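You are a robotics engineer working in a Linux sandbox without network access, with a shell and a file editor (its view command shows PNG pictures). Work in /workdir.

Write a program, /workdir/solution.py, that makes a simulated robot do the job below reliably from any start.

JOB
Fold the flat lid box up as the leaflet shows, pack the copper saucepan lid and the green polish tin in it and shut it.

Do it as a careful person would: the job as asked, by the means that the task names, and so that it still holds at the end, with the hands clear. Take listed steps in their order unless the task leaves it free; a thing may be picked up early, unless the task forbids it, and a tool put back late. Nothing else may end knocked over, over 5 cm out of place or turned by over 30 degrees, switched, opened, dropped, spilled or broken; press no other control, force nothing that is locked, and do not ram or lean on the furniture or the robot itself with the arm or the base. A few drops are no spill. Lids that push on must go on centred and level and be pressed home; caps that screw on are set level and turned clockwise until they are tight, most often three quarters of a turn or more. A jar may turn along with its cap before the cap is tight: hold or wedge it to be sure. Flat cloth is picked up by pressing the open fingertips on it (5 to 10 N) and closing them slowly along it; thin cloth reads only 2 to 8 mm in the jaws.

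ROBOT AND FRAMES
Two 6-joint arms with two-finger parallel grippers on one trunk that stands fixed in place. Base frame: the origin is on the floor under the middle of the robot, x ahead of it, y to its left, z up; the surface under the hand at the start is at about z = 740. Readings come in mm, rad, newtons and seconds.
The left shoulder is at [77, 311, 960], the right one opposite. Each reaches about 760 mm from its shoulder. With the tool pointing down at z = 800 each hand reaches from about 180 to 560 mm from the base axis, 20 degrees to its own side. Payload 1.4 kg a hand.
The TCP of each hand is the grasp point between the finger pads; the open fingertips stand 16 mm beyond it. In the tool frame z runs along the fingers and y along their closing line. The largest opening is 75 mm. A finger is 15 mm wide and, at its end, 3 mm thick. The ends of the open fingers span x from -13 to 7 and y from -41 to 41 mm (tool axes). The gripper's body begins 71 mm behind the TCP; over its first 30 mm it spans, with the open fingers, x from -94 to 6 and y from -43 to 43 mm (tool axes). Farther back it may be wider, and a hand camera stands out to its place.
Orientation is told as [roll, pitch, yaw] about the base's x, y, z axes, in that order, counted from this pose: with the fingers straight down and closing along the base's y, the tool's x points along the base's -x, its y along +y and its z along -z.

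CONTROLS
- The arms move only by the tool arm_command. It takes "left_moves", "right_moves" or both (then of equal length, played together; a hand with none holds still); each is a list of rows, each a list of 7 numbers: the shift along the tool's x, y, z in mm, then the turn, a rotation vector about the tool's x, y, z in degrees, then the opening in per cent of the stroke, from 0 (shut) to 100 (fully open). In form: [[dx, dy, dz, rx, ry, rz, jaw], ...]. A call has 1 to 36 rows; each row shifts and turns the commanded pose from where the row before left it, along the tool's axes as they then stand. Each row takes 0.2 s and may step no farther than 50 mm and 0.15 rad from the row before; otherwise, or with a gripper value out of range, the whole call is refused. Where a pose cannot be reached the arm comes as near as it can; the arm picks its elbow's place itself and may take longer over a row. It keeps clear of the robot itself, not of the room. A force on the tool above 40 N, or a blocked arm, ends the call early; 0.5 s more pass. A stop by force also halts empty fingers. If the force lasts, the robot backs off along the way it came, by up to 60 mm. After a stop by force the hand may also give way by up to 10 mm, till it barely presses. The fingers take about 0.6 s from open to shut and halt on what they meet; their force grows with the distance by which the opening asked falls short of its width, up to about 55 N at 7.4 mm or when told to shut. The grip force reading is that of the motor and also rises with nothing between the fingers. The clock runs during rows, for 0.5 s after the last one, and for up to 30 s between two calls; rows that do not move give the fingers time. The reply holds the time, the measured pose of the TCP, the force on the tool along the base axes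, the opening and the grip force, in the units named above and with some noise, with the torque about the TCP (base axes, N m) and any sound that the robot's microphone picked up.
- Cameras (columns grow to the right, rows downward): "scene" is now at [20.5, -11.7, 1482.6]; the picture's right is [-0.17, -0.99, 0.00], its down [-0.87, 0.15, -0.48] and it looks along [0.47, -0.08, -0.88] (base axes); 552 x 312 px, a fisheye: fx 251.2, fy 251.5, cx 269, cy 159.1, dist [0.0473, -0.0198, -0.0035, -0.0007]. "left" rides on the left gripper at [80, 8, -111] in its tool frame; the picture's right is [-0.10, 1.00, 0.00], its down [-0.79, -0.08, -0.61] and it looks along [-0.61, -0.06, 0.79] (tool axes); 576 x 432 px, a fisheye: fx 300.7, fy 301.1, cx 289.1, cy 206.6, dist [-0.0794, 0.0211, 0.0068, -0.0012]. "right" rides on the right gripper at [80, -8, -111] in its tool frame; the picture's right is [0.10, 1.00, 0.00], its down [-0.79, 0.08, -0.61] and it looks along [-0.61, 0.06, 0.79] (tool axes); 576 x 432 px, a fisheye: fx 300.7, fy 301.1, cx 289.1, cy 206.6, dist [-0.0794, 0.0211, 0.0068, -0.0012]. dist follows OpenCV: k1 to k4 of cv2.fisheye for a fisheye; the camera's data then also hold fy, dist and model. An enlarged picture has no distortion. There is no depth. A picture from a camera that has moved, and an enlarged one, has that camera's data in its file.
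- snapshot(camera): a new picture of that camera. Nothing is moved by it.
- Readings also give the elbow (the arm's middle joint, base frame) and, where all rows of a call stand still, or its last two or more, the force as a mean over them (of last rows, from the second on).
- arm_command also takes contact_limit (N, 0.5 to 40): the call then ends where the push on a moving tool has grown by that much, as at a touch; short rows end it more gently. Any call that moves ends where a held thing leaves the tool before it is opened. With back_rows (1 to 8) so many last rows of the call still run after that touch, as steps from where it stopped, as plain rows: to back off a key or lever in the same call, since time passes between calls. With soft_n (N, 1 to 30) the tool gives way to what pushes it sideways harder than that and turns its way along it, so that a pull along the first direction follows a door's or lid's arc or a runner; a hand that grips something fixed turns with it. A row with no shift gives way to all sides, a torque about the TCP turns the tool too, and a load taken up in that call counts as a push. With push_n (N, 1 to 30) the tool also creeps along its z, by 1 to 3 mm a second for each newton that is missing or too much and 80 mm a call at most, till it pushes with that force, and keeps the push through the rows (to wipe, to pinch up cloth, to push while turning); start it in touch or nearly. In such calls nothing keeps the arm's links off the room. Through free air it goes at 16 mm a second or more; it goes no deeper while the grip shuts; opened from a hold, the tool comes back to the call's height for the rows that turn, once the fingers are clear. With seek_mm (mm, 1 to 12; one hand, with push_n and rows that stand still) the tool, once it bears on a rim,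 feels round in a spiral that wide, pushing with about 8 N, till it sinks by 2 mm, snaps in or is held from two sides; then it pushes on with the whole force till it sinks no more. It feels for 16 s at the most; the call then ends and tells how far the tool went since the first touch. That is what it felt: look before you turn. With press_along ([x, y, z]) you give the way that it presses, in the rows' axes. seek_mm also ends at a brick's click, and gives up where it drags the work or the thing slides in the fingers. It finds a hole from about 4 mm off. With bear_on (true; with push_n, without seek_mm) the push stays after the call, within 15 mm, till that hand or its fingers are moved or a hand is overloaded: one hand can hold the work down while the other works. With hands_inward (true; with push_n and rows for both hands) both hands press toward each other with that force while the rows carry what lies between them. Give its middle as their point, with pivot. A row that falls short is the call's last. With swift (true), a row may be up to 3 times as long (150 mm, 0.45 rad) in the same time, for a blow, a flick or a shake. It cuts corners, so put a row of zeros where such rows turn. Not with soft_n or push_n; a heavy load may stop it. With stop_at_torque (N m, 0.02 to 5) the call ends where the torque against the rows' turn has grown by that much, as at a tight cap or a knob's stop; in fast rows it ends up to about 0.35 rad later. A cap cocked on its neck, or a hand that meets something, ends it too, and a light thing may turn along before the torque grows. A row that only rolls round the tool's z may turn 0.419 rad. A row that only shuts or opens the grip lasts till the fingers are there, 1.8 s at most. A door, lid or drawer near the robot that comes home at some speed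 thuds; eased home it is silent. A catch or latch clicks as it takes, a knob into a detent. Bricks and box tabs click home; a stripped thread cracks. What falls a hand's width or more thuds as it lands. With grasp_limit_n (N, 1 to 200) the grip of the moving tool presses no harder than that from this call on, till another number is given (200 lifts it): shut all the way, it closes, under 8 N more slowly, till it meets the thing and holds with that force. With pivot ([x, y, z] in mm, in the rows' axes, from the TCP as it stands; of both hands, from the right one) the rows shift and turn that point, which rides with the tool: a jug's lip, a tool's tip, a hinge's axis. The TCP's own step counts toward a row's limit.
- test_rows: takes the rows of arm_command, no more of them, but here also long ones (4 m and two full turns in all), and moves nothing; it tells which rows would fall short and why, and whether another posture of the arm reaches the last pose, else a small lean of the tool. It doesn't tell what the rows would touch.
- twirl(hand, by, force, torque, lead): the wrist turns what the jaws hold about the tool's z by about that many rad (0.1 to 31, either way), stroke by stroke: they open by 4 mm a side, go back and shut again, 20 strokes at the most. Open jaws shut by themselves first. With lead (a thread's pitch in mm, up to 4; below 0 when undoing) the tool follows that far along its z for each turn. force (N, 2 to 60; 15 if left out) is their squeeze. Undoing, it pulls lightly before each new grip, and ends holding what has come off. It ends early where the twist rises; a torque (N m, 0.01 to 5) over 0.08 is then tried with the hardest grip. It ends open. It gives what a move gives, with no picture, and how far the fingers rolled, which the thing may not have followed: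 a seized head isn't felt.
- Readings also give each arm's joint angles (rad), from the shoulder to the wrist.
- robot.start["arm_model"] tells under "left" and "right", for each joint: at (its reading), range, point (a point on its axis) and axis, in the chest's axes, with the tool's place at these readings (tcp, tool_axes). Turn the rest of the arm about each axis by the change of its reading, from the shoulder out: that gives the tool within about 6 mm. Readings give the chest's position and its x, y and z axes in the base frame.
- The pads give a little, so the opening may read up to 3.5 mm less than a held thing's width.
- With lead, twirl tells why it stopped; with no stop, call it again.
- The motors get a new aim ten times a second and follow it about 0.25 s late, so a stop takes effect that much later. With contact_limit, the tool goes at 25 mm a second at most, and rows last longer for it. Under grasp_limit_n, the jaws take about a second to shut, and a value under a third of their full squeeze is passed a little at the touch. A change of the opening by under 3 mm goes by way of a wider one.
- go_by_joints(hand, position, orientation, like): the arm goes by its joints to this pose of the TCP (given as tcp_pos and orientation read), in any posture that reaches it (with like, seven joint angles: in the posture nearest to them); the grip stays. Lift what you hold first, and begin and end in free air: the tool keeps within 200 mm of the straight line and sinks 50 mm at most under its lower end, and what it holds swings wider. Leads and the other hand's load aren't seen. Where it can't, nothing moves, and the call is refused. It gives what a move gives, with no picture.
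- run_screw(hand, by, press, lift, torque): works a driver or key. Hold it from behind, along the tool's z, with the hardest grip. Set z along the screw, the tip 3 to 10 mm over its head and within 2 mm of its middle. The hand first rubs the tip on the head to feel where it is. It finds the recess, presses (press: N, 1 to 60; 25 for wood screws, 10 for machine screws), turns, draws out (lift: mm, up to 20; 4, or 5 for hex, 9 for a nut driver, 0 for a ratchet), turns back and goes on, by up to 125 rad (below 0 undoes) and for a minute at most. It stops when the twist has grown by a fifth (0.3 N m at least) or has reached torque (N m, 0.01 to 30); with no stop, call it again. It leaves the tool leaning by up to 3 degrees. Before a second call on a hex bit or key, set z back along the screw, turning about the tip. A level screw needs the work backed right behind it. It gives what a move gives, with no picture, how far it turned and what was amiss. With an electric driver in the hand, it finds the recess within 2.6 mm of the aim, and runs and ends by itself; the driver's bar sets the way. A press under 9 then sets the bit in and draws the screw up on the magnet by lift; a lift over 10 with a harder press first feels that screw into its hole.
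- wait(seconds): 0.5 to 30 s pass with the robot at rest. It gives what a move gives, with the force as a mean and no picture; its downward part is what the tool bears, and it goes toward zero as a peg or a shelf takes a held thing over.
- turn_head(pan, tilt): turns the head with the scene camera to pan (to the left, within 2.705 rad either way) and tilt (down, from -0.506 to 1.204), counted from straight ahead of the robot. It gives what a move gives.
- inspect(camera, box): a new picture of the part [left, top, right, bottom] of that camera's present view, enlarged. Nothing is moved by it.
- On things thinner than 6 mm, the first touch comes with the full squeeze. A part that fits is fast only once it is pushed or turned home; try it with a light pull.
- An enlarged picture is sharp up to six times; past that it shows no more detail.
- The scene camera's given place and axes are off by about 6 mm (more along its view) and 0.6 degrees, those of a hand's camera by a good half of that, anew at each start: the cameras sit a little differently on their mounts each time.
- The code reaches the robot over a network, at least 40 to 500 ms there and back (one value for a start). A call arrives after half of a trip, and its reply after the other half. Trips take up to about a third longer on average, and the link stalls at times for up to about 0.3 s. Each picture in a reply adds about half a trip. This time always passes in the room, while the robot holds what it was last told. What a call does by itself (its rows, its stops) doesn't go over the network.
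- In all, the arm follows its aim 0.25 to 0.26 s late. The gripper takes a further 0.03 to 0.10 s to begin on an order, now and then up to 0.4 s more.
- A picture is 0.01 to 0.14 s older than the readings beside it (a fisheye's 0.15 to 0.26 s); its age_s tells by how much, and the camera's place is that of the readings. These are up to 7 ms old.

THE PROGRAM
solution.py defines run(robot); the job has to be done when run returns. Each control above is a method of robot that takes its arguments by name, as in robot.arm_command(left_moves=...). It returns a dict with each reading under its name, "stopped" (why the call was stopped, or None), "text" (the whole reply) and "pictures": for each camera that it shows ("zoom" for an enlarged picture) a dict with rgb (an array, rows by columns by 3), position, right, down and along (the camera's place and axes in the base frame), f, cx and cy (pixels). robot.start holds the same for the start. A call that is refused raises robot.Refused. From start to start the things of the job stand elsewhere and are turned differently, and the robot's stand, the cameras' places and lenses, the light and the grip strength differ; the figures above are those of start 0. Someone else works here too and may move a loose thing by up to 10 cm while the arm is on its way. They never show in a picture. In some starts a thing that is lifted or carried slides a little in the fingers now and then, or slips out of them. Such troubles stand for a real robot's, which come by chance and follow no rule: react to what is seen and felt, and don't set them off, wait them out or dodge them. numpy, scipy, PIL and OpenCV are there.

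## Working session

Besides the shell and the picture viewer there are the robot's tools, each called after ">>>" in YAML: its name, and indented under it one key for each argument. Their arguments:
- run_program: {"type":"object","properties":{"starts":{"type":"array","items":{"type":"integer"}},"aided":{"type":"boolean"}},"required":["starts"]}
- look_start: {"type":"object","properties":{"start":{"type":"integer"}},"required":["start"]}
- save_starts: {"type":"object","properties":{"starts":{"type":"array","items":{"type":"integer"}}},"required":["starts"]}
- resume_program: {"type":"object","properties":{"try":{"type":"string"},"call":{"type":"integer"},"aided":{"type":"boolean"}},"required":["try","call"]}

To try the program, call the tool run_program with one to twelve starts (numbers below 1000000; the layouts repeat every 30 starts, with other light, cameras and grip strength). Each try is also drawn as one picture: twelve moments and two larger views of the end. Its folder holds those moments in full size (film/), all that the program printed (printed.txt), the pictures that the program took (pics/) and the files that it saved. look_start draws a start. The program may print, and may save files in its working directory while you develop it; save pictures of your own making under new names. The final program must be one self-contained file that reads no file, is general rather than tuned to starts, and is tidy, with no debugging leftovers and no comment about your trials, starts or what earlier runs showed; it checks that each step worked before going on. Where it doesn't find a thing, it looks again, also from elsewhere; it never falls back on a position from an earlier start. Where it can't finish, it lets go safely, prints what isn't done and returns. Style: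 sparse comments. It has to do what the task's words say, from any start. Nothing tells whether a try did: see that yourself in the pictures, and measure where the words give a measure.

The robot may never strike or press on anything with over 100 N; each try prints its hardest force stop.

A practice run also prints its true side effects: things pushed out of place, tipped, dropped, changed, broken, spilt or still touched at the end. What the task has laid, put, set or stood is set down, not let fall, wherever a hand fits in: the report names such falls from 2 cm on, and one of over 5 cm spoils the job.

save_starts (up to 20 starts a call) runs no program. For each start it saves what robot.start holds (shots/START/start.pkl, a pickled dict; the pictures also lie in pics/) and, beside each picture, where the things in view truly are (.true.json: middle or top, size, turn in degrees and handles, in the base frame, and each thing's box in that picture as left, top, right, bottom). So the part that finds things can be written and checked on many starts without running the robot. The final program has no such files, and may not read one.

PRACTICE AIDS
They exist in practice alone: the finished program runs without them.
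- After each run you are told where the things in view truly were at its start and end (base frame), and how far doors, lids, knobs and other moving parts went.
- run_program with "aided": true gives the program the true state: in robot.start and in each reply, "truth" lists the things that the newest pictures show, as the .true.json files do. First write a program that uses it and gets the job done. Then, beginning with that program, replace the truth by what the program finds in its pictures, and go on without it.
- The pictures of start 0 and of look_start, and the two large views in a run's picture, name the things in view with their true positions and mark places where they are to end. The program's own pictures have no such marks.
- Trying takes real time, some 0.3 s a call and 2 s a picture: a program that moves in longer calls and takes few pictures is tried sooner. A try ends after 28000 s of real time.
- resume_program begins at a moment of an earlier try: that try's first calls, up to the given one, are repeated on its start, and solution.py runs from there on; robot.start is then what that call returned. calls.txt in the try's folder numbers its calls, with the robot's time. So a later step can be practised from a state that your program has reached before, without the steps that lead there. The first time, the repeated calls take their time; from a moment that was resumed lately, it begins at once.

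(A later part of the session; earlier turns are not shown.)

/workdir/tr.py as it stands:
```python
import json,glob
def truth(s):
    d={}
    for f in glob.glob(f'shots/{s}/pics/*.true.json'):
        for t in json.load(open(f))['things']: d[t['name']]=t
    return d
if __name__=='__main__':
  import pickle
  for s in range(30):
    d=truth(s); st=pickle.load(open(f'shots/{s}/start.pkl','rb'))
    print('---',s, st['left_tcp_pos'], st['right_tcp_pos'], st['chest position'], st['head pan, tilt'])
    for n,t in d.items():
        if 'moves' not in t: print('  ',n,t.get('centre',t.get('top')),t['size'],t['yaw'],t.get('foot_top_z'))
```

```bash
cd /workdir && cat src/mot.py src/vis.py src/eye.py
```

```text
def tool(yaw, lean=0.0, toward=0.0):
    """Tool axes: fingers down, the body side at `yaw`, the hand leaning `lean` degrees to the bearing `toward`."""
    return turn(turn(Z, toward) @ Y, lean) @ turn(Z, yaw) @ DOWN


class Missed(Exception):
    """A step did not go as it should."""


class Stopped(Missed):
    """A move ended early."""


class Arms:
    """Turns way points (fingertip, tool axes, jaw) into rows and keeps track of the commanded poses."""

    def __init__(self, robot):
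        self.robot = robot
        self.clicked = False
        self.error = {h: np.zeros(9) for h in HANDS}
        self.now = robot.wait(seconds=0.5)
        self.sent = {h: pose_of(self.now, h) for h in HANDS}
        self.jaw = {h: min(100.0, self.now[h + '_opening'] / 0.75) for h in HANDS}

    def to_tip(self, hand, p, R):
        p, R = true_pose(hand, p, R, self.error[hand])
        return p + R @ TIP, R

    def to_reading(self, hand, tip, axes):
        p, R = tip - axes @ TIP, axes
        for _ in range(3):
            got, S = true_pose(hand, p, R, self.error[hand])
            p, R = p + tip - axes @ TIP - got, axes @ S.T @ R
        return p, Rot.from_matrix(R).as_matrix()

    def tip(self, hand):
        return self.to_tip(hand, *pose_of(self.now, hand))

    def aim(self, hand):
        return (*self.to_tip(hand, *self.sent[hand]), self.jaw[hand])

    def shifted(self, hand, by, jaw=None):
        p, R, j = self.aim(hand)
        return p + by, R, j if jaw is None else jaw

    def steps(self, ways, speed):
        track = {h: [self.aim(h)] for h in ways}
        for i in range(max(map(len, ways.values()))):
            legs, n = {}, 1
            for h, way in ways.items():
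                p0, R0, j0 = track[h][-1]
                p, R, j = way[min(i, len(way) - 1)]
                legs[h] = p0, R0, j0, p - p0, rotvec(R0.T @ R), j - j0
                n = max(n, np.linalg.norm(p - p0) / (0.2 * speed), np.linalg.norm(legs[h][4]) / 0.135, abs(j - j0) / 35)
            n = math.ceil(n - 1e-3)
            for h, (p0, R0, j0, dp, dr, dj) in legs.items():
                track[h] += [(p0 + dp * k / n, R0 @ spin(dr * k / n), j0 + dj * k / n) for k in range(1, n + 1)]
        return {h: t[1:] for h, t in track.items()}

    def play(self, speed=200.0, settle=0, **options):
        """`left` and `right` are lists of way points, played point for point."""
        ways = {h: options.pop(h) for h in HANDS if h in options}
        track = {h: t + t[-1:] * settle for h, t in self.steps(ways, speed).items()}
        for _ in range(20):
            before = {h: self.aim(h) for h in HANDS}
            rows = {h + '_moves': [self.row(h, *point) for point in t[:36]] for h, t in track.items()}
            try:
                self.now = self.robot.arm_command(**rows, **options)
            except self.robot.Refused as why:
                for h in HANDS:
                    self.row(h, *before[h])
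                raise Stopped(str(why))
            self.clicked |= 'click' in self.now['text']
            trouble = self.now['stopped'] or next((s for s in self.now['text'].split('\n') if 'out of reach' in s), None)
            if trouble:
                self.sent = {h: pose_of(self.now, h) for h in HANDS}
                # Card that springs off a finger counts as a lost load: go on from that row.
                row = re.search(r'row (\d+).*left the tool', trouble)
                if not row:
                    raise Stopped(trouble)
                track = self.steps({h: track[h][int(row[1]) - 1:] if h in track else [before[h]] for h in HANDS}, speed)
            else:
                track = {h: t[36:] for h, t in track.items() if t[36:]}
            if not track:
                return
        raise Stopped('the move keeps stopping')

    def travel(self, **points):
        """Go through free air with the joints turning evenly, never under the straight line."""
        ways = {}
        for h, (tip, axes, jaw) in points.items():
            tip0, axes0, jaw0 = self.aim(h)
            q0, q1 = (inverse(h, p - R @ TIP, R)[0] for p, R in ((tip0, axes0), (tip, axes)))
            ways[h] = []
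            for k in np.linspace(0, 1, 2 + int(abs(q1 - q0).max() / 0.35))[1:-1]:
                p, R, _, _ = forward(h, q0 + k * (q1 - q0))
                p = p + R @ TIP
                ways[h].append((vec(*p[:2], max(p[2], tip0[2] + k * (tip[2] - tip0[2]))), R, jaw0 + k * (jaw - jaw0)))
            ways[h].append((tip, axes, jaw))
        self.play(speed=240, **ways)

    def row(self, hand, tip, axes, jaw):
        p0, R0 = self.sent[hand]
        p, R = self.sent[hand] = self.to_reading(hand, tip, axes)
        self.jaw[hand] = min(100.0, max(0.0, jaw))
        return [float(x) for x in (*R0.T @ (p - p0), *np.degrees(rotvec(R0.T @ R)), self.jaw[hand])]

    def press(self, hand, newtons):
        """Lower a hand in small steps until it bears that force; tells how far it was lowered."""
        sunk = 0
        while sunk < 12 and newtons - self.now[hand + '_ft_force'][2] > 0.5:
            step = min(3.5, 1 + (newtons - self.now[hand + '_ft_force'][2]) / 3)
            self.play(**{hand: [self.shifted(hand, -Z * step)]})
            sunk += step
        return sunk


class Camera:
    def __init__(self, picture):
        self.rgb = np.asarray(picture['rgb'])
        self.p = np.array(picture['position'], float)
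        self.R = Rot.from_matrix(np.column_stack([picture[k] for k in ('right', 'down', 'along')])).as_matrix()
        self.f = vec(picture['f'], picture.get('fy', picture['f']))
        self.c = vec(picture['cx'], picture['cy'])
        self.k = np.array(picture['dist']) if picture.get('model') == 'fisheye' else None

    def bend(self, t):
        return t * (1 + np.polyval([*self.k[::-1], 0], t * t))

    def project(self, P):
        d = (P - self.p) @ self.R
        if self.k is None:
            return self.c + self.f * d[..., :2] / np.maximum(d[..., 2:], 1e-3)
        r = np.hypot(d[..., :1], d[..., 1:2]) + 1e-9
        return self.c + self.f * d[..., :2] * self.bend(np.minimum(np.arctan2(r, d[..., 2:]), 1.5)) / r

    def rays(self, px):
        d = (np.asarray(px, float) - self.c) / self.f
        if self.k is not None:
            r = np.linalg.norm(d, axis=-1, keepdims=True) + 1e-9
            t = np.linspace(0, 1.45, 300)
            d = d * np.tan(np.interp(r, self.bend(t), t)) / r
        return np.concatenate([d, np.ones_like(d[..., :1])], -1) @ self.R.T

    def on_level(self, px, z):
        d = self.rays(px)
        return self.p + d * (z - self.p[2]) / d[..., 2:]

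    def inside(self, px, margin=3):
        ok = ((px > margin) & (px < vec(*self.rgb.shape[1::-1]) - 1 - margin)).all(-1)
        return ok if self.k is None else ok & (np.linalg.norm((px - self.c) / self.f, axis=-1) < 0.97)


def sample(image, px):
    px = np.asarray(px, np.float32)
    flat = px.reshape(-1, px.shape[-2], 2)
    out = cv2.remap(image, flat[..., 0], flat[..., 1], cv2.INTER_LINEAR, borderMode=cv2.BORDER_REPLICATE)
    return out.reshape(px.shape[:-1] + image.shape[2:])


def mirrored(half):
    return half + [(-u, v) for u, v in half[::-1]]


def blank_panels():
    """name: (parent, point on the crease, direction away from it, outline); u runs across the blank, v toward the lid."""
    panels = {
        'base': (None, (0, 0), (0, 1), mirrored([(101.5, -86.6), (101.5, 86.6)])),
        'front': ('base', (0, -86.6), (0, -1), mirrored([(103, -141.7), (103, -86.6)])),
        'top': ('front', (0, -141.7), (0, -1), mirrored([(99.3, -148.4), (99.5, -141.7)])),
        'inner': ('top', (0, -148.4), (0, -1), mirrored([(38.5, -202.3), (41, -205), (71.5, -205), (74, -202.3), (96.3, -202.3), (99.3, -148.4)])),
        'back': ('base', (0, 86.6), (0, 1), mirrored([(101.5, 86.6), (101.5, 141.6)])),
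        'lid': ('back', (0, 141.6), (0, 1), mirrored([(97.2, 141.6), (97.2, 304.7)])),
        'flap': ('lid', (0, 304.7), (0, 1), mirrored([(92.5, 304.7), (81, 351.7)])),
    }
    for s, tag in ((1, '+'), (-1, '-')):
        def at(points, t=1):
            return [(s * u, t * v) for u, v in points][::s * t]
        ear = [(104.3, 83.3), (155.3, 83.3), (155.3, 123.5), (145, 143.3), (104.3, 143.3)]
        wing = [(97.2, 148), (106, 150), (116, 156.5), (125.5, 167), (135, 181.5), (144.3, 199.5), (144.3, 280), (97.2, 298)]
        panels['side' + tag] = ('base', (s * 101.5, 0), (s, 0), at([(101.5, -83.3), (157, -83.3), (157, 83.3), (101.5, 83.3)]))
        panels['front ear' + tag] = ('side' + tag, (s * 130, -83.3), (0, -1), at(ear, -1))
        panels['back ear' + tag] = ('side' + tag, (s * 130, 83.3), (0, 1), at(ear))
        panels['wing' + tag] = ('lid', (s * 97.2, 223), (s, 0), at(wing))
    return panels


PANELS = blank_panels()
HALF = 1.4


def free_edges(step=6.0):
    """For each panel, points on its cut edges and their outward normals."""
    edges = {}
    for name, (_, _, _, outline) in PANELS.items():
        rows = []
        for a, b in zip(np.array(outline, float), np.roll(outline, -1, 0)):
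            n = round(np.linalg.norm(b - a) / step)
            out = unit([b[1] - a[1], a[0] - b[0]])
            for t in (np.arange(n) + 0.5) / max(n, 1):
                p = a + t * (b - a)
                if all(cv2.pointPolygonTest(np.float32(o[3]), tuple(map(float, p + 5 * out)), True) < -0.5 for o in PANELS.values()):
                    rows.append([*p, 0, *out, 0])
        edges[name] = np.array(rows).reshape(-1, 6)
    return edges


EDGES = free_edges()


def cardness(rgb):
    c = rgb.astype(np.float32)
    return (c[..., 0] - c[..., 2]) / (c.sum(-1) + 150)


def panel_poses(place, angles):
    """For each panel, the turn and shift that take its flat mid-plane into the room."""
    poses = {}
    for name, (parent, crease, away, _) in PANELS.items():
        R, t = poses.get(parent) or (turn(Z, place[2]), vec(*place[:2], TABLE + HALF))
        S, crease = turn((away[1], -away[0], 0), angles.get(name, 0)), vec(*crease, 0)
        poses[name] = R @ S, t + R @ (crease - S @ crease)
    return poses


def corners(place, angles):
    return np.array([R @ vec(*p, 0) + t for name, (R, t) in panel_poses(place, angles).items() for p in PANELS[name][3]])


FLAT = np.vstack(list(EDGES.values()))


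def flat_outline(x, y, yaw):
    R = turn(Z, yaw)
    return FLAT[:, :3] @ R.T + vec(x, y, TABLE + 2 * HALF), FLAT[:, 3:] @ R.T


def image_normals(cam, P, along, out):
    px = cam.project(P)
    t = cam.project(P + along) - px
    n = t[:, ::-1] * vec(1, -1) / (np.linalg.norm(t, axis=1, keepdims=True) + 1e-9)
    return px, n * np.where(((cam.project(P + out) - px) * n).sum(1, keepdims=True) < 0, -1, 1)


def fit_flat(cam, place, spread, reaches):
    """Fit the flat blank's outline by moving the camera (first six of `spread`) and the blank (last three)."""
    p0, R0, K = cam.p, cam.R, cardness(cam.rgb)

    def outline(x):
        x = x * spread
        cam.p, cam.R = p0 + R0 @ x[:3], R0 @ spin(np.radians(x[3:6]))
        return flat_outline(*(place + x[6:]))

    def residuals(x):
        return np.r_[((cam.project(outline(x)[0][ok]) - hit[ok]) * n[ok]).sum(1) * 6 / reach, 0.5 * x]

    x = np.zeros(9)
    for reach in reaches:
        P, N = outline(x)
        px, n = image_normals(cam, P, np.cross(Z, N), N)
        blur = 0.6 + reach / 20
        soft = cv2.GaussianBlur(K, (0, 0), blur)
        line = px[:, None] + np.linspace(-reach, reach, 61)[:, None] * n[:, None]
        step = sample(soft, line - 1.5 * blur * n[:, None]) - sample(soft, line + 1.5 * blur * n[:, None])
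        step *= (sample(cam.hidden, line) == 0) & cam.inside(line)
        best = step.argmax(1)
        hit = line[np.arange(len(P)), best]
        ok = (step.max(1) > 0.04) & (best % 60 > 0) & cam.inside(px) & (sample(cam.hidden, px) == 0)
        x = least_squares(residuals, x, loss='cauchy').x
    return x * spread, int((abs(residuals(x)[:-9]) < 1.5).sum())


def find_flat(cam):
    """Rough place and yaw of the flat blank from a view of the whole table."""
    gx, gy = np.meshgrid(np.arange(-250, 1100, 5), np.arange(-750, 750, 5), indexing='ij')
    px = cam.project(np.stack([gx, gy, 0 * gx + TABLE], -1))
    K = sample(cardness(cam.rgb), px)
    seen = cam.inside(px) & (gx > 190) & (sample(cam.hidden, px) == 0)
    K = np.clip((K - np.median(K[seen & (gx < 900) & (abs(gy) < 550)]) - 0.06) / 0.03, -1, 1) * seen
    best = (-1, None)
    for yaw in range(-180, 180, 3):
        shape = np.zeros((161, 161), np.uint8)
        for _, _, _, outline in PANELS.values():
            cv2.fillPoly(shape, [np.int32(np.round(np.array(outline) @ turn(Z, yaw)[1::-1, :2].T / 5 + 80))], 1)
        mask = 2 * shape.astype(np.float32) - cv2.dilate(shape, np.ones((9, 9), np.uint8))
        _, score, _, (j, i) = cv2.minMaxLoc(cv2.matchTemplate(K.astype(np.float32), mask / np.float32(shape.sum()), cv2.TM_CCORR))
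        if score > best[0]:
            best = score, vec(gx[i + 80, 0], gy[0, j + 80], yaw)
    return best


def fingertip_pixels(cam):
    """The two open fingertips in a hand camera that is posed in tool axes."""
    grey = cam.rgb.astype(np.float32).mean(2)
    found = []
    for corner in TIP_CORNERS:
        grid = np.stack(np.meshgrid(np.arange(-25, 25, 0.25), np.arange(-28, 30, 0.25)), -1) + cam.project(corner)
        patch = sample(grey, grid)
        light, dark = np.median(patch[:40]), np.percentile(patch[-40:], 10)
        count, labels, stats, _ = cv2.connectedComponentsWithStats(np.uint8(patch < 0.6 * light + 0.4 * dark))
        if count < 2 or light < 2 * dark or np.ptp(np.percentile(patch[:40], [2, 98])) > 0.4 * light:
            found.append([np.nan] * 2)
            continue
        ys, xs = np.nonzero(labels == 1 + stats[1:, 4].argmax())
        found.append(grid[0, 0] + vec(xs[ys < ys.min() + 10].mean(), ys.min()) / 4 if ys.min() > 8 else [np.nan] * 2)
    return found


TIP_CORNERS = np.array([[7.0, -39, 16], [7.0, 39, 16]])


def mounted(cam, error):
    cam.p, cam.R = cam.p + cam.R @ error[:3], cam.R @ spin(np.radians(error[3:6]))
    return cam


class Eyes:
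    """Hands out pictures whose camera poses are corrected, with the robot's own parts masked."""

    def __init__(self, robot, arms):
        self.robot, self.arms = robot, arms
        self.mount = {name: np.zeros(6) for name in ('scene', *HANDS)}
        self.wide = None

    def correct(self, name, picture):
        cam = mounted(Camera(picture), self.mount[name])
        if name in HANDS:
            p, R = pose_of(self.arms.now, name)
            tp, tR = true_pose(name, p, R, self.arms.error[name])
            cam.p, cam.R = tp + tR @ R.T @ (cam.p - p), tR @ R.T @ cam.R
        cam.hidden = np.zeros(cam.rgb.shape[:2], np.uint8)
        for h in HANDS:
            balls = arm_balls(h, *self.arms.tip(h), self.arms.now[h + '_opening'] / 0.75)
            ring = np.array([math.cos(a) * cam.R[:, 0] + math.sin(a) * cam.R[:, 1] for a in np.arange(12) * math.pi / 6])
            for part in BALL_GROUPS[:3] if h == name else BALL_GROUPS:
                rim = (balls[part, None, :3] + (balls[part, None, 3:] + 4) * ring).reshape(-1, 3)
                rim = rim[(rim - cam.p) @ cam.R[:, 2] > 20]
                if len(rim) > 2:
                    cv2.fillConvexPoly(cam.hidden, cv2.convexHull(np.int32(np.clip(cam.project(rim), -9000, 9000))), 255)
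        return cam

    def look(self, name):
        self.picture = self.robot.snapshot(camera=name)['pictures'][name]
        cam = self.correct(name, self.picture)
        if name == 'scene':
            self.wide = cam
        return cam

    def zoom(self, points, margin=8):
        px = self.wide.project(points)
        box = np.clip(np.r_[px.min(0) - margin, px.max(0) + margin], 0, self.wide.rgb.shape[1::-1] * 2)
        return self.correct('scene', self.robot.inspect(camera='scene', box=[int(b) for b in box])['pictures']['zoom'])

    def sight_blank(self, hand, place):
        """One calibration view: the read TCP pose, the camera in tool axes, and its pose as the blank tells it."""
        cam = self.look(hand)
        _, support = fit_flat(cam, place, vec(10, 10, 10, 4, 4, 4, 0, 0, 0), (45, 30, 20, 12, 6, 3, 3))
        p, R = pose_of(self.arms.now, hand)
        own = Camera(self.picture)
        own.p, own.R = R.T @ (own.p - p), R.T @ own.R
        return (p, R, own, cam) if support > 60 else None

    def calibrate(self, hand, views):
        spread = np.r_[np.radians([0.6, 0.7, 0.7, 3, 1.2, 3]), 14, 8, 6, 3.5, 3.5, 4.5, 0.35, 0.35, 0.35]
        tips = np.ma.median(np.ma.masked_invalid([fingertip_pixels(v[2]) for v in views]), 0)
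        own = views[0][2]
        p0, R0 = own.p, own.R

        def residuals(x):
            own.p, own.R = p0, R0
            mounted(own, (x * spread)[9:])
            out = []
            for p, R, _, cam in views:
                tp, tR = true_pose(hand, p, R, x * spread)
                out += [*(tp + tR @ own.p - cam.p), *np.degrees(rotvec(tR @ own.R @ cam.R.T)) * 3]
            return np.r_[out, 3 * (own.project(TIP_CORNERS) - tips).filled(0).ravel(), 0.7 * x]

        fit = least_squares(residuals, np.zeros(15))
        fit = least_squares(residuals, fit.x, loss='cauchy', f_scale=2.5)
        self.arms.error[hand], self.mount[hand] = np.split(fit.x * spread, [9])
        return float(np.median(abs(fit.fun[:6 * len(views)])))
```

```bash
cd /workdir && cat src/kin.py src/room.py off.py
```

```text
import collections
import contextlib
import functools
import math
import re

import cv2
import numpy as np
from scipy.optimize import least_squares
from scipy.spatial.transform import Rotation as Rot

TABLE = 740.0
HANDS = ('left', 'right')
DOWN = np.diag([-1.0, 1.0, -1.0])
TIP = np.array([0.0, 0.0, 16.0])
STIFFNESS = np.array([200e3, 300e3, 250e3, 20e3, 13e3, 12e3])
LIMITS = np.array([[-2.58, 3.02], [-1.536, 2.059], [0.035, 3.054], [-1.536, 1.536], [0.035, 3.107], [-2.059, 2.059]])


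def vec(*a):
    return np.array(a, float)


def unit(v):
    v = np.asarray(v, float)
    return v / np.linalg.norm(v)


def turn(axis, degrees):
    return cv2.Rodrigues(unit(axis) * math.radians(degrees))[0]


def spin(v):
    return cv2.Rodrigues(np.asarray(v, float))[0]


def rotvec(R):
    return Rot.from_matrix(R).as_rotvec()


X, Y, Z = np.eye(3)


def wrap(a):
    return (a + math.pi) % (2 * math.pi) - math.pi


def arm_base(hand):
    return vec(60, 300 if hand == 'left' else -300, 960)


def inverse(hand, p, R):
    """Joint angles (right-arm signs) for one or many TCP poses, and the spare reach in mm."""
    x, y, z = R.T
    w = (p - arm_base(hand)).T - 166.5 * z - 44.0 * x
    q1 = np.arctan2(w[1], w[0])
    c, s = np.cos(q1), np.sin(q1)
    pitch = np.arctan2(c * z[0] + s * z[1], z[2]) % (2 * math.pi)
    q5 = np.arctan2(np.hypot(c * z[0] + s * z[1], z[2]), c * z[1] - s * z[0])
    r, h = np.hypot(w[0], w[1]) - 20 - 73.8 * np.sin(pitch), w[2] - 73.8 * np.cos(pitch)
    d = np.hypot(r, h)
    bend = np.arccos(np.clip((d * d - 264 ** 2 - 252.2 ** 2) / (2 * 264 * 252.2), -1, 1))
    q2 = np.arctan2(r, h) - np.arctan2(252.2 * np.sin(bend), 264 + 252.2 * np.cos(bend))
    q3 = bend + 0.2402
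    on_x, on_y = (np.cos(pitch) * (c * a[0] + s * a[1]) - np.sin(pitch) * a[2] for a in (x, y))
    return np.array([q1, q2, q3, wrap(pitch - q2 - q3), q5, np.arctan2(-on_y, on_x)]).T, 516.2 - d


def leeway(hand, tip, axes):
    """How far (about mm) a pose is from the ends of the arm's reach and of its joints."""
    q, spare = inverse(hand, tip - axes @ TIP, axes)
    return np.minimum(spare, 120 * np.minimum(q - LIMITS[:, 0], LIMITS[:, 1] - q).min(-1))


def forward(hand, q):
    """TCP pose, joint points and joint axes."""
    out, side = vec(math.cos(q[0]), math.sin(q[0]), 0), vec(-math.sin(q[0]), math.cos(q[0]), 0)

    def ray(a):
        return math.sin(a) * out + math.cos(a) * Z
    pitch = q[1] + q[2] + q[3]
    pts = [arm_base(hand)]
    for step in (20 * out, 264 * ray(q[1]), 252.2 * ray(q[1] + q[2] - 0.2402), 73.8 * ray(pitch), 0 * Z):
        pts.append(pts[-1] + step)
    axis5 = ray(pitch + math.pi / 2)
    z = math.sin(q[4]) * ray(pitch) + math.cos(q[4]) * side
    x = math.cos(q[5]) * axis5 + math.sin(q[5]) * np.cross(z, axis5)
    R = np.column_stack([x, np.cross(z, x), z])
    return pts[-1] + 166.5 * z + 44.0 * x, R, np.array(pts), np.array([Z, side, side, side, axis5, z])


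def joints_of(reply, hand):
    q = np.delete(np.array(reply[hand + '_joint angles'], float), 2)
    if hand == 'left':
        q[0], q[4], q[5] = -q[0], math.pi - q[4], -q[5]
    return q


def pose_of(reply, hand):
    R = Rot.from_euler('xyz', reply[hand + '_orientation']).as_matrix() @ DOWN
    return np.array(reply[hand + '_tcp_pos'], float), R


def true_pose(hand, p, R, error):
    """Where a TCP read at (p, R) is, given six joint offsets and a shift, and the sag of the wrist."""
    q = inverse(hand, p, R)[0]
    p0, R0, pts, axes = forward(hand, q)
    weight = pts[4] + 63 * R0[:, 2]
    sag = [k * np.cross(weight - pts[j], -Z) @ axes[j] for j, k in enumerate((0, 0, 0, 1.1e-4, 1.4e-4, 0))]
    p1, R1, _, _ = forward(hand, q + error[:6] + sag)
    return p + p1 - p0 + error[6:9], R1 @ R0.T @ R


def pushing(hand, point, force, offset=0):
    """The way point to command so that the soft arm stands at `point` while it exerts `force` at `offset` from its tip."""
    tip, R, jaw = point
    q = inverse(hand, tip - R @ TIP, R)[0]
    p0, R0, pts, axes = forward(hand, q)
    p1, R1, _, _ = forward(hand, q + (np.cross(tip + offset - pts, force) * axes).sum(1) / STIFFNESS)
    return tip + p1 + R1 @ TIP - p0 - R0 @ TIP, R1 @ R0.T @ R, jaw


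@functools.cache
def hand_balls(hand, jaw):
    """Spheres (x, y, z, radius) round the gripper and its camera, in tool axes."""
    balls = []
    for s in (-1, 1):
        for z in (13, 6, -3, -14, -27, -42, -57):
            r = 1.5 + 0.14 * (16 - z)
            back = -7 - 0.55 * (16 - z) - 0.0055 * (16 - z) ** 2
            balls += [(x, s * (0.375 * jaw + r), z, r) for x in np.linspace(back + r, 7 - r, 5)]
    balls += [(x, y, -76, 13) for x in (-83, -57, -31, -5) for y in (-32, -11, 11, 32)]
    balls += [(-50, s * (y - 0.375 * jaw), -89, 8) for s in (-1, 1) for y in (60, 78)]
    balls += [(-44, 0, z, 31) for z in (-105, -130, -166)] + [(-82, 0, -100, 16)]
    balls += [(x, 0, -120, 7) for x in (-5, 10, 25, 40, 55, 70)]
    balls += [(88, 8 if hand == 'left' else -8, -121, 20)]
    return np.array(balls, float)


def arm_balls(hand, tip, R, jaw):
    p = tip - R @ TIP
    _, _, pts, axes = forward(hand, inverse(hand, p, R)[0])
    own = hand_balls(hand, round(jaw)).copy()
    own[:, :3] = own[:, :3] @ R.T + p
    rest = [(*(pts[4] - 66 * axes[4]), 38), (*(0.4 * pts[4] + 0.6 * pts[3] - 15 * axes[4]), 45), (*pts[3], 45)]
    crank = pts[3] + 0.97 * spin(0.2402 * axes[2]) @ (pts[2] - pts[3])
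    rest += [(*pts[2], 48)] + [(*(crank + t * (pts[3] - crank)), 42) for t in np.linspace(0, 0.85, 6)]
    rest += [(*(pts[1] + t * (pts[2] - pts[1])), 42) for t in np.linspace(0, 0.85, 7)]
    return np.vstack([own, rest])


def gap(a, b):
    return (np.linalg.norm(a[:, None, :3] - b[None, :, :3], axis=2) - a[:, None, 3] - b[None, :, 3]).min()


BALL_GROUPS = [slice(a, b) for a, b in ((0, 35), (35, 70), (70, 90), (90, 94), (94, 100), (100, 101), (101, 104), (103, 111), (111, 118))]


GRID = np.stack(np.meshgrid(np.arange(150, 1000, 4.0), np.arange(-750, 800, 4.0), TABLE, indexing='ij'), -1)[:, :, 0]
PLACES = np.stack(np.meshgrid(np.arange(310, 540, 10.0), np.arange(-160, 161, 16.0), np.arange(-36, 41, 4.0)), -1).reshape(-1, 3)
PLENTY = 18


class Room:
    """The table's front edge and the foot of the leaflet, and where between them the box is best worked on."""

    def __init__(self, cam):
        x, y, px = GRID[..., 0], GRID[..., 1], cam.project(GRID)
        rgb = sample(cam.rgb, px).astype(np.float32)
        seen = cam.inside(px) & (sample(cam.hidden, px) == 0)
        bare = seen & (cardness(rgb) < 0.08) & (abs(y) < 480)
        self.grey = np.median(rgb[bare & (x > 380) & (x < 750)], 0)
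        light = np.log(rgb.mean(2) + 5)
        rise = np.ma.median(np.ma.array(light[4:] - light[:-4], mask=~(bare[4:] & bare[:-4])), 1).filled(0)
        self.edge = x[rise[:70].argmax() + 3, 0]
        white = np.uint8(seen & (rgb[..., 2] > 1.25 * self.grey[2]) & (x > 450) & (x < 880) & (abs(y) < 560))
        count, labels, stats, _ = cv2.connectedComponentsWithStats(cv2.morphologyEx(white, cv2.MORPH_CLOSE, np.ones((5, 5))))
        leaflet = np.zeros_like(white)
        if count > 1:
            cv2.fillConvexPoly(leaflet, cv2.convexHull(cv2.findNonZero(np.uint8(labels == 1 + stats[1:, 4].argmax()))), 1)
        self.free = 4 * (cv2.distanceTransform(1 - leaflet, cv2.DIST_L2, 5) - cv2.distanceTransform(leaflet, cv2.DIST_L2, 5))

    def off_leaflet(self, points):
        return sample(self.free, (points[:, :2] - GRID[0, 0, :2])[:, ::-1] / 4)

    def ease(self, place, step):
        """How far (about mm) the hands stay from the ends of their reach, the trunk, the leaflet and each other."""
        room, balls = [], []
        for hand, point in step.items():
            tip, axes, jaw = in_room(place, hand, *point)
            balls.append(arm_balls(hand, tip, axes, jaw))
            near = balls[-1][:104]
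            trunk = np.hypot(np.maximum(near[:, 0] - 145, 0), np.maximum(near[:, 2] - 893, 0))
            room += [leeway(hand, tip, axes), (trunk - near[:, 3]).min() - 15, (self.off_leaflet(near) + 0.15 * (near[:, 2] - TABLE) - near[:, 3]).min()]
        return min(room + [3 * (gap(*balls) - 10)] if len(balls) > 1 else room)

    def reachable(self, places, script):
        """A quick upper bound of the ease at many places; what is pressed on has to lie on the table."""
        R = Rot.from_euler('z', places[:, 2:], degrees=True).as_matrix()
        origin, bound = places * vec(1, 1, 0) + TABLE * Z, np.full(len(places), float(PLENTY))
        for hand, (tip, axes, opening, *force) in {id(p): (h, p) for step in script for h, p in step.items()}.values():
            bound = np.minimum(bound, leeway(hand, origin + R @ tip, R @ axes))
            if force and force[0][2] < -3:
                bound = np.minimum(bound, (origin + R @ tip)[:, 0] - self.edge + 3)
        return bound

    def best(self, places, costs, script, outline, floor=-np.inf):
        """(score, ease, place) of the best of these places, or None if none scores over `floor`."""
        bound, found, script = self.reachable(places, script), None, list(script)
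        for i in np.argsort(costs - bound):
            if bound[i] - costs[i] <= floor:
                break
            card = outline @ turn(Z, places[i, 2]).T + places[i] * vec(1, 1, 0)
            ease = min(bound[i], self.off_leaflet(card).min() - 5, card[:, 0].mean() - self.edge - 30) if costs[i] else bound[i]
            for k, step in enumerate(script):
                if ease - costs[i] <= floor:
                    script.insert(0, script.pop(max(k - 1, 0)))
                    break
                ease = min(ease, self.ease(places[i], step))
            if ease - costs[i] > floor:
                floor, found = ease - costs[i] + 0.5, (ease - costs[i], ease, places[i])
        return found


Item = collections.namedtuple('Item', 'name hand radius level grip width seat yaw approach colour')
PAN_LID = Item('saucepan lid', 'left', 53, 5, 17, 26, (27, 4), -60, 300, lambda r, g, b: (r > 1.45 * g) & (r > 2 * b))
TIN = Item('polish tin', 'right', 25, 9, 4, 48, (-62, -10), 0, 150, lambda r, g, b: (g > 1.2 * r) & (g > 1.15 * b))


def spot(cam, item, grey):
    """Where the round patch of an item's colour lies on the table, or None."""
    grid = np.stack(np.meshgrid(np.arange(170, 880, 1.5), np.arange(-620, 780, 1.5), TABLE + item.level, indexing='ij'), -1)[:, :, 0]
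    px = cam.project(grid)
    rgb = (cv2.GaussianBlur(cam.rgb, (0, 0), 0.8) + np.float32(2)) / grey
    mask = sample(np.uint8(item.colour(*np.moveaxis(rgb, 2, 0)) & (rgb.max(2) > 0.2) & (cam.hidden == 0)), px) * cam.inside(px)
    mask = cv2.morphologyEx(cv2.morphologyEx(mask, cv2.MORPH_CLOSE, np.ones((5, 5))), cv2.MORPH_OPEN, np.ones((3, 3)))
    best, found = 0.3, None
    for contour in cv2.findContours(mask, cv2.RETR_EXTERNAL, cv2.CHAIN_APPROX_SIMPLE)[0]:
        (j, i), radius = cv2.minEnclosingCircle(contour)
        filled = math.sqrt(cv2.contourArea(cv2.convexHull(contour)) / math.pi)
        misfit = max(abs(1.5 * r / item.radius - 1) for r in (radius / 1.08, filled))
        if misfit < best:
            best, found = misfit, grid[0, 0, :2] + 1.5 * vec(i, j)
    return found
# offline helpers: exec(open('off.py').read())
import pickle,sys,glob
for f in ('kin','mot','vis','eye','ways','ops','room'): exec(open(f'src/{f}.py').read())
np.set_printoptions(precision=1,suppress=True,linewidth=200)
from tr import truth
def fake(reply, err=None, mount=None):
    a=Arms.__new__(Arms); a.now=reply; a.error=err or {h:np.zeros(9) for h in HANDS}
    e=Eyes(None,a)
    if mount: e.mount=mount
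    return e
def shot(s):
    st=pickle.load(open(f'shots/{s}/start.pkl','rb')); return fake(st).correct('scene',st['pictures']['scene'])
def worst(room,pl,sc):
    o=''
    for h in HANDS:
        L=[(leeway(h,*in_room(pl,h,*st[h])[:2]),i) for i,st in enumerate(sc) if h in st]
        if not L: continue
        l,i=min(L); t,A,_=in_room(pl,h,*sc[i][h]); q,sp=inverse(h,t-A@TIP,A); m=np.minimum(q-LIMITS[:,0],LIMITS[:,1]-q)
        o+=f" {h[0]}:{l:.0f}@{i}({'reach' if sp<120*m.min() else 'q%d'%(m.argmin()+1)})"
    e=[room.ease(pl,st) for st in sc]
    return o+f' all:{min(e):.0f}@{np.argmin(e)}'
```

>>> run_program:
  starts: [13,2,15,20,6,21]
  aided: true

```text
start 13: the program ran to its end; ended at 637 s after 342 calls; force stops 0; side effects: none; picture: runs/054_start13/film.png
truly, at the start (base frame, mm): flat lid box middle [326.0, -13.0, 741.0], turned 14.0 degrees; copper saucepan lid middle [329.0, 412.0, 755.0], turned 5.0 degrees; flat lid box inside top [325.0, -12.0, 743.0], turned 14.0 degrees; green polish tin middle [259.0, -358.0, 749.0], turned 58.0 degrees; flat lid box front wall middle [353.0, -124.0, 741.0], turned to -0.0 degrees (shut 90.0, open 0.0); flat lid box wall top middle [361.0, -154.0, 741.0], turned to -0.0 degrees (shut 90.0, open 0.0); flat lid box inner wall middle [368.0, -184.0, 741.0], turned to -0.0 degrees (shut 90.0, open 0.0); flat lid box left front ear middle [228.0, -154.0, 741.0], turned to -0.0 degrees (shut 90.0, open 0.0); flat lid box left side middle [200.0, -45.0, 741.0], turned to 0.0 degrees (shut 90.0, open 0.0); flat lid box back wall middle [298.0, 97.0, 741.0], turned to -0.0 degrees (shut 90.0, open 0.0); flat lid box right front ear middle [478.0, -92.0, 741.0], turned to -0.0 degrees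 (shut 90.0, open 0.0); flat lid box left back ear middle [173.0, 65.0, 741.0], turned to 0.0 degrees (shut 90.0, open 0.0); flat lid box right side middle [451.0, 18.0, 741.0], turned to 0.0 degrees (shut 90.0, open 0.0); flat lid box lid middle [272.0, 203.0, 741.0], turned to -0.0 degrees (shut 90.0, open 0.0); flat lid box left lid wing middle [156.0, 178.0, 741.0], turned to 0.0 degrees (shut 90.0, open 0.0); flat lid box right back ear middle [424.0, 127.0, 741.0], turned to 0.0 degrees (shut 90.0, open 0.0)
truly, at the end (base frame, mm): flat lid box middle [432.0, -9.0, 742.0], turned 9.0 degrees; copper saucepan lid middle [335.0, 481.0, 755.0], turned 5.0 degrees; flat lid box inside top [431.0, -8.0, 743.0], turned 9.0 degrees; green polish tin middle [259.0, -358.0, 749.0], turned 58.0 degrees; flat lid box lid flap middle [382.0, 315.0, 742.0], turned to 0.7 degrees (shut 90.0, open 0.0); flat lid box left lid wing middle [280.0, 197.0, 742.0], turned to 0.5 degrees (shut 90.0, open 0.0); flat lid box lid middle [398.0, 211.0, 741.0], turned to 0.0 degrees (shut 90.0, open 0.0)
truly, parts that move: flat lid box front wall turns from 90 (shut) to 0 (open) degrees: -0 at the start, -0.1 to 90.5 on the way, 13.7 at the end; flat lid box wall top turns from 90 (shut) to 0 (open) degrees: -0 at the start, -0 to 97.4 on the way, 44.7 at the end; flat lid box inner wall turns from 90 (shut) to 0 (open) degrees: -0 at the start, -0 to 86.5 on the way, 42.5 at the end; flat lid box left front ear turns from 90 (shut) to 0 (open) degrees: -0 at the start, -3.1 to 131.4 on the way, 74.1 at the end; flat lid box left side turns from 90 (shut) to 0 (open) degrees: 0 at the start, 0 to 136.1 on the way, 78.6 at the end; flat lid box back wall turns from 90 (shut)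 to 0 (open) degrees: -0 at the start, -0.7 to 0.4 on the way, -0 at the end; flat lid box right front ear turns from 90 (shut) to 0 (open) degrees: -0 at the start, -8.9 to 133.7 on the way, 60.7 at the end; flat lid box left back ear turns from 90 (shut) to 0 (open) degrees: 0 at the start, -3.1 to 131.9 on the way, 73.9 at the end

start 2: the program ran to its end; ended at 531 s after 271 calls; force stops 0; side effects: none; picture: runs/054_start2/film.png
truly, at the start (base frame, mm): flat lid box middle [457.0, -174.0, 741.0], turned 34.0 degrees; copper saucepan lid middle [578.0, 359.0, 755.0], turned -129.0 degrees; flat lid box inside top [456.0, -172.0, 743.0], turned 34.0 degrees; green polish tin middle [411.0, -450.0, 749.0], turned -179.0 degrees; flat lid box left side middle [351.0, -247.0, 741.0], turned to 0.0 degrees (shut 90.0, open 0.0); flat lid box lid middle [331.0, 11.0, 741.0], turned to -0.0 degrees (shut 90.0, open 0.0); flat lid box left lid wing middle [232.0, -54.0, 741.0], turned to 0.0 degrees (shut 90.0, open 0.0); flat lid box lid flap middle [272.0, 97.0, 741.0], turned to 0.0 degrees (shut 90.0, open 0.0); flat lid box left back ear middle [287.0, -154.0, 741.0], turned to 0.0 degrees (shut 90.0, open 0.0); flat lid box left front ear middle [415.0, -339.0, 741.0], turned to -0.0 degrees (shut 90.0, open 0.0); flat lid box back wall middle [393.0, -79.0, 741.0], turned to -0.0 degrees (shut 90.0, open 0.0); flat lid box right lid wing middle [427.0, 80.0, 741.0], turned to 0.0 degrees (shut 90.0, open 0.0); flat lid box front wall middle [522.0, -268.0, 741.0], turned to -0.0 degrees (shut 90.0, open 0.0); flat lid box wall top middle [540.0, -293.0, 741.0], turned to -0.0 degrees (shut 90.0, open 0.0); flat lid box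 right back ear middle [500.0, -8.0, 741.0], turned to 0.0 degrees (shut 90.0, open 0.0); flat lid box inner wall middle [557.0, -318.0, 741.0], turned to -0.0 degrees (shut 90.0, open 0.0)
truly, at the end (base frame, mm): flat lid box middle [411.0, -107.0, 742.0], turned 2.0 degrees; copper saucepan lid middle [578.0, 359.0, 755.0], turned -129.0 degrees; flat lid box inside top [411.0, -105.0, 743.0], turned 2.0 degrees; green polish tin middle [377.0, -442.0, 749.0], turned -177.0 degrees; flat lid box left front ear middle [342.0, -193.0, 770.0], turned to 89.6 degrees (shut 90.0, open 0.0); flat lid box lid flap middle [398.0, 220.0, 742.0], turned to 0.1 degrees (shut 90.0, open 0.0); flat lid box wall top middle [414.0, -190.0, 797.0], turned to 80.0 degrees (shut 90.0, open 0.0); flat lid box front wall middle [414.0, -194.0, 769.0], turned to 89.6 degrees (shut 90.0, open 0.0); flat lid box inner wall middle [414.0, -187.0, 771.0], turned to 99.1 degrees (shut 90.0, open 0.0)
truly, parts that move: flat lid box left side turns from 90 (shut) to 0 (open) degrees: 0 at the start, 0 to 135.8 on the way, 88.8 at the end; flat lid box lid turns from 90 (shut) to 0 (open) degrees: -0 at the start, -0.5 to 1 on the way, 0 at the end; flat lid box left lid wing turns from 90 (shut) to 0 (open) degrees: 0 at the start, 0 to 0.2 on the way, 0.1 at the end; flat lid box lid flap turns from 90 (shut) to 0 (open) degrees: 0 at the start, 0 to 0.1 on the way, 0.1 at the end; flat lid box left back ear turns from 90 (shut) to 0 (open) degrees: 0 at the start, -2.7 to 128.3 on the way, 72.3 at the end; flat lid box left front ear turns from 90 (shut) to 0 (open) degrees: -0 at the start, -2.7 to 137 on the way, 89.6 at the end; flat lid box back wall turns from 90 (shut) to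 0 (open) degrees: -0 at the start, -1 to 0.8 on the way, -0 at the end; flat lid box right lid wing turns from 90 (shut) to 0 (open) degrees: 0 at the start, 0 to 0.1 on the way, 0.1 at the end

start 15: the program ran to its end; ended at 664 s after 350 calls; force stops 0; side effects: none; picture: runs/054_start15/film.png
truly, at the start (base frame, mm): flat lid box middle [471.0, -157.0, 741.0], turned -17.0 degrees; copper saucepan lid middle [429.0, 416.0, 755.0], turned -58.0 degrees; flat lid box inside top [472.0, -155.0, 743.0], turned -17.0 degrees; green polish tin middle [554.0, -455.0, 749.0], turned 112.0 degrees; flat lid box inner wall middle [419.0, -325.0, 741.0], turned to -0.0 degrees (shut 90.0, open 0.0); flat lid box left front ear middle [315.0, -226.0, 741.0], turned to -0.0 degrees (shut 90.0, open 0.0); flat lid box wall top middle [428.0, -296.0, 741.0], turned to -0.0 degrees (shut 90.0, open 0.0); flat lid box front wall middle [437.0, -266.0, 741.0], turned to -0.0 degrees (shut 90.0, open 0.0); flat lid box left lid wing middle [425.0, 95.0, 741.0], turned to 0.0 degrees (shut 90.0, open 0.0)
truly, at the end (base frame, mm): flat lid box middle [449.0, -99.0, 742.0], turned -14.0 degrees; copper saucepan lid middle [429.0, 416.0, 755.0], turned -58.0 degrees; flat lid box inside top [450.0, -97.0, 743.0], turned -14.0 degrees; green polish tin middle [509.0, -452.0, 749.0], turned 112.0 degrees; flat lid box wall top middle [429.0, -180.0, 797.0], turned to 81.4 degrees (shut 90.0, open 0.0); flat lid box left front ear middle [358.0, -162.0, 770.0], turned to 89.6 degrees (shut 90.0, open 0.0); flat lid box front wall middle [428.0, -183.0, 769.0], turned to 89.5 degrees (shut 90.0, open 0.0); flat lid box inner wall middle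 [430.0, -176.0, 770.0], turned to 97.8 degrees (shut 90.0, open 0.0)
truly, parts that move: flat lid box inner wall turns from 90 (shut) to 0 (open) degrees: -0 at the start, -0 to 103.9 on the way, 97.8 at the end; flat lid box left front ear turns from 90 (shut) to 0 (open) degrees: -0 at the start, -5.4 to 134.2 on the way, 89.6 at the end; flat lid box wall top turns from 90 (shut) to 0 (open) degrees: -0 at the start, -0 to 93.1 on the way, 81.4 at the end; flat lid box front wall turns from 90 (shut) to 0 (open) degrees: -0 at the start, -0 to 90.5 on the way, 89.5 at the end; flat lid box left lid wing turns from 90 (shut) to 0 (open) degrees: 0 at the start, 0 to 0.9 on the way, 0.8 at the end; flat lid box right front ear turns from 90 (shut) to 0 (open) degrees: -0 at the start, -4.1 to 135.4 on the way, 89.6 at the end; flat lid box left back ear turns from 90 (shut) to 0 (open) degrees: 0 at the start, -5.4 to 130.9 on the way, 73.3 at the end; flat lid box lid turns from 90 (shut) to 0 (open) degrees: 0 at the start, -0.2 to 0.1 on the way, 0.1 at the end

start 20: the program ran to its end; ended at 664 s after 323 calls; force stops 0; side effects: none; picture: runs/054_start20/film.png
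truly, at the start (base frame, mm): flat lid box middle [486.0, 41.0, 741.0], turned 18.0 degrees; copper saucepan lid middle [504.0, 495.0, 755.0], turned 114.0 degrees; flat lid box inside top [485.0, 42.0, 743.0], turned 18.0 degrees; green polish tin middle [505.0, -271.0, 749.0], turned -50.0 degrees; flat lid box left lid wing middle [305.0, 221.0, 741.0], turned to 0.0 degrees (shut 90.0, open 0.0); flat lid box lid middle [419.0, 253.0, 741.0], turned to -0.0 degrees (shut 90.0, open 0.0); flat lid box left back ear middle [329.0, 109.0, 741.0], turned to 0.0 degrees (shut 90.0, open 0.0); flat lid box lid flap middle [387.0, 353.0, 741.0], turned to 0.0 degrees (shut 90.0, open 0.0); flat lid box back wall middle [451.0, 149.0, 741.0], turned to -0.0 degrees (shut 90.0, open 0.0); flat lid box right lid wing middle [530.0, 292.0, 741.0], turned to 0.0 degrees (shut 90.0, open 0.0); flat lid box left side middle [363.0, 2.0, 741.0], turned to 0.0 degrees (shut 90.0, open 0.0); flat lid box right back ear middle [575.0, 187.0, 741.0], turned to 0.0 degrees (shut 90.0, open 0.0); flat lid box right side middle [609.0, 79.0, 741.0], turned to 0.0 degrees (shut 90.0, open 0.0); flat lid box left front ear middle [397.0, -106.0, 741.0], turned to -0.0 degrees (shut 90.0, open 0.0); flat lid box front wall middle [520.0, -68.0, 741.0], turned to -0.0 degrees (shut 90.0, open 0.0); flat lid box wall top middle [530.0, -98.0, 741.0], turned to -0.0 degrees (shut 90.0, open 0.0)
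truly, at the end (base frame, mm): flat lid box middle [449.0, -236.0, 742.0], turned -18.0 degrees; copper saucepan lid middle [504.0, 495.0, 755.0], turned 114.0 degrees; flat lid box inside top [449.0, -234.0, 743.0], turned -18.0 degrees; green polish tin middle [505.0, -446.0, 749.0], turned -51.0 degrees; flat lid box inner wall middle [410.0, -357.0, 800.0], turned to 40.6 degrees (shut 90.0, open 0.0); flat lid box wall top middle [407.0, -365.0, 772.0], turned to 41.2 degrees (shut 90.0, open 0.0); flat lid box left front ear middle [345.0, -297.0, 775.0], turned to 76.3 degrees (shut 90.0, open 0.0); flat lid box front wall middle [415.0, -341.0, 755.0], turned to 29.1 degrees (shut 90.0, open 0.0); flat lid box right front ear middle [499.0, -354.0, 775.0], turned to 61.0 degrees (shut 90.0, open 0.0); flat lid box left side middle [346.0, -203.0, 768.0], turned to 76.9 degrees (shut 90.0, open 0.0); flat lid box right side middle [553.0, -269.0, 768.0], turned to 74.3 degrees (shut 90.0, open 0.0)
truly, parts that move: flat lid box left lid wing turns from 90 (shut) to 0 (open) degrees: 0 at the start, 0 to 0.5 on the way, 0.5 at the end; flat lid box lid turns from 90 (shut) to 0 (open) degrees: -0 at the start, -1.4 to 0.2 on the way, 0 at the end; flat lid box left back ear turns from 90 (shut) to 0 (open) degrees: 0 at the start, -0.6 to 133.8 on the way, 43 at the end; flat lid box lid flap turns from 90 (shut) to 0 (open) degrees: 0 at the start, 0 to 0 on the way, 0 at the end; flat lid box back wall turns from 90 (shut) to 0 (open) degrees: -0 at the start, -2.9 to 0.3 on the way, -0 at the end; flat lid box right lid wing turns from 90 (shut) to 0 (open) degrees: 0 at the start, 0 to 0.2 on the way, 0.2 at the end; flat lid box left side turns from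 90 (shut) to 0 (open) degrees: 0 at the start, 0 to 134.4 on the way, 76.9 at the end; flat lid box right back ear turns from 90 (shut) to 0 (open) degrees: 0 at the start, -4.1 to 135.9 on the way, 76.4 at the end

start 6: the program ran to its end; ended at 585 s after 298 calls; force stops 2, the hardest at 53 N; side effects: none; picture: runs/054_start6/film.png
truly, at the start (base frame, mm): flat lid box middle [364.0, -111.0, 741.0], turned 8.0 degrees; copper saucepan lid middle [351.0, 386.0, 755.0], turned -89.0 degrees; flat lid box inside top [364.0, -110.0, 743.0], turned 8.0 degrees; green polish tin middle [282.0, -383.0, 749.0], turned -31.0 degrees; flat lid box front wall middle [380.0, -225.0, 741.0], turned to -0.0 degrees (shut 90.0, open 0.0); flat lid box wall top middle [385.0, -255.0, 741.0], turned to -0.0 degrees (shut 90.0, open 0.0); flat lid box inner wall middle [389.0, -285.0, 741.0], turned to -0.0 degrees (shut 90.0, open 0.0); flat lid box left front ear middle [252.0, -241.0, 741.0], turned to -0.0 degrees (shut 90.0, open 0.0); flat lid box left side middle [236.0, -130.0, 741.0], turned to 0.0 degrees (shut 90.0, open 0.0); flat lid box right front ear middle [508.0, -205.0, 741.0], turned to -0.0 degrees (shut 90.0, open 0.0); flat lid box right side middle [492.0, -93.0, 741.0], turned to 0.0 degrees (shut 90.0, open 0.0); flat lid box lid flap middle [318.0, 213.0, 741.0], turned to 0.0 degrees (shut 90.0, open 0.0); flat lid box back wall middle [348.0, 2.0, 741.0], turned to -0.0 degrees (shut 90.0, open 0.0); flat lid box left back ear middle [221.0, -18.0, 741.0], turned to 0.0 degrees (shut 90.0, open 0.0); flat lid box right back ear middle [476.0, 18.0, 741.0], turned to 0.0 degrees (shut 90.0, open 0.0); flat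 lid box lid middle [333.0, 110.0, 741.0], turned to 0.0 degrees (shut 90.0, open 0.0)
truly, at the end (base frame, mm): flat lid box middle [414.0, -61.0, 741.0], turned 8.0 degrees; copper saucepan lid middle [351.0, 386.0, 755.0], turned -89.0 degrees; flat lid box inside top [414.0, -59.0, 743.0], turned 8.0 degrees; green polish tin middle [289.0, -440.0, 749.0], turned -31.0 degrees; flat lid box lid flap middle [368.0, 264.0, 742.0], turned to 0.0 degrees (shut 90.0, open 0.0); flat lid box inner wall middle [437.0, -217.0, 767.0], turned to 67.5 degrees (shut 90.0, open 0.0); flat lid box left front ear middle [346.0, -162.0, 776.0], turned to 75.9 degrees (shut 90.0, open 0.0); flat lid box wall top middle [435.0, -204.0, 742.0], turned to 1.8 degrees (shut 90.0, open 0.0); flat lid box left lid wing middle [265.0, 147.0, 742.0], turned to 0.2 degrees (shut 90.0, open 0.0); flat lid box front wall middle [430.0, -174.0, 742.0], turned to 0.2 degrees (shut 90.0, open 0.0)
truly, parts that move: flat lid box front wall turns from 90 (shut) to 0 (open) degrees: -0 at the start, -0.4 to 6.5 on the way, 0.2 at the end; flat lid box wall top turns from 90 (shut) to 0 (open) degrees: -0 at the start, -0 to 11.8 on the way, 1.8 at the end; flat lid box inner wall turns from 90 (shut) to 0 (open) degrees: -0 at the start, -0 to 124.4 on the way, 67.5 at the end; flat lid box left front ear turns from 90 (shut) to 0 (open) degrees: -0 at the start, -1.2 to 135 on the way, 75.9 at the end; flat lid box left side turns from 90 (shut) to 0 (open) degrees: 0 at the start, 0 to 134.7 on the way, 73.3 at the end; flat lid box right front ear turns from 90 (shut) to 0 (open) degrees: -0 at the start, -3.4 to 134.8 on the way, 76.2 at the end; flat lid box right side turns from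 90 (shut) to 0 (open) degrees: 0 at the start, 0 to 136.2 on the way, 78.3 at the end; flat lid box lid flap turns from 90 (shut) to 0 (open) degrees: 0 at the start, 0 to 0 on the way, 0 at the end

start 21: the program ran to its end; ended at 716 s after 375 calls; force stops 0; side effects: none; picture: runs/054_start21/film.png
truly, at the start (base frame, mm): flat lid box middle [379.0, -1.0, 741.0], turned -12.0 degrees; copper saucepan lid middle [353.0, 476.0, 755.0], turned -112.0 degrees; flat lid box inside top [380.0, 1.0, 743.0], turned -12.0 degrees; green polish tin middle [512.0, -229.0, 749.0], turned -179.0 degrees; flat lid box inner wall middle [344.0, -173.0, 741.0], turned to -0.0 degrees (shut 90.0, open 0.0); flat lid box wall top middle [350.0, -143.0, 741.0], turned to -0.0 degrees (shut 90.0, open 0.0); flat lid box left lid wing middle [309.0, 245.0, 741.0], turned to 0.0 degrees (shut 90.0, open 0.0); flat lid box lid flap middle [445.0, 320.0, 741.0], turned to 0.0 degrees (shut 90.0, open 0.0); flat lid box front wall middle [357.0, -113.0, 741.0], turned to -0.0 degrees (shut 90.0, open 0.0); flat lid box left front ear middle [230.0, -85.0, 741.0], turned to -0.0 degrees (shut 90.0, open 0.0); flat lid box right front ear middle [483.0, -137.0, 741.0], turned to -0.0 degrees (shut 90.0, open 0.0); flat lid box lid middle [424.0, 218.0, 741.0], turned to 0.0 degrees (shut 90.0, open 0.0); flat lid box left back ear middle [276.0, 135.0, 741.0], turned to 0.0 degrees (shut 90.0, open 0.0)
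truly, at the end (base frame, mm): flat lid box middle [362.0, -29.0, 741.0], turned 4.0 degrees; copper saucepan lid middle [392.0, -25.0, 758.0], turned 162.0 degrees; flat lid box inside top [362.0, -27.0, 743.0], turned 4.0 degrees
truly, parts that move: flat lid box inner wall turns from 90 (shut) to 0 (open) degrees: -0 at the start, -0 to 100.5 on the way, 95.6 at the end; flat lid box wall top turns from 90 (shut) to 0 (open) degrees: -0 at the start, -0 to 97.7 on the way, 83.7 at the end; flat lid box left lid wing turns from 90 (shut) to 0 (open) degrees: 0 at the start, 0 to 152.5 on the way, 88.1 at the end; flat lid box lid flap turns from 90 (shut) to 0 (open) degrees: 0 at the start, -21.2 to 137.5 on the way, 88.1 at the end; flat lid box front wall turns from 90 (shut) to 0 (open) degrees: -0 at the start, -0 to 90.5 on the way, 89.5 at the end; flat lid box left front ear turns from 90 (shut) to 0 (open) degrees: -0 at the start, -2.7 to 131.3 on the way, 89.6 at the end; flat lid box right front ear turns from 90 (shut) to 0 (open) degrees: -0 at the start, -4.7 to 134.9 on the way, 89.6 at the end; flat lid box lid turns from 90 (shut) to 0 (open) degrees: 0 at the start, -1 to 91.9 on the way, 91.7 at the end
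```

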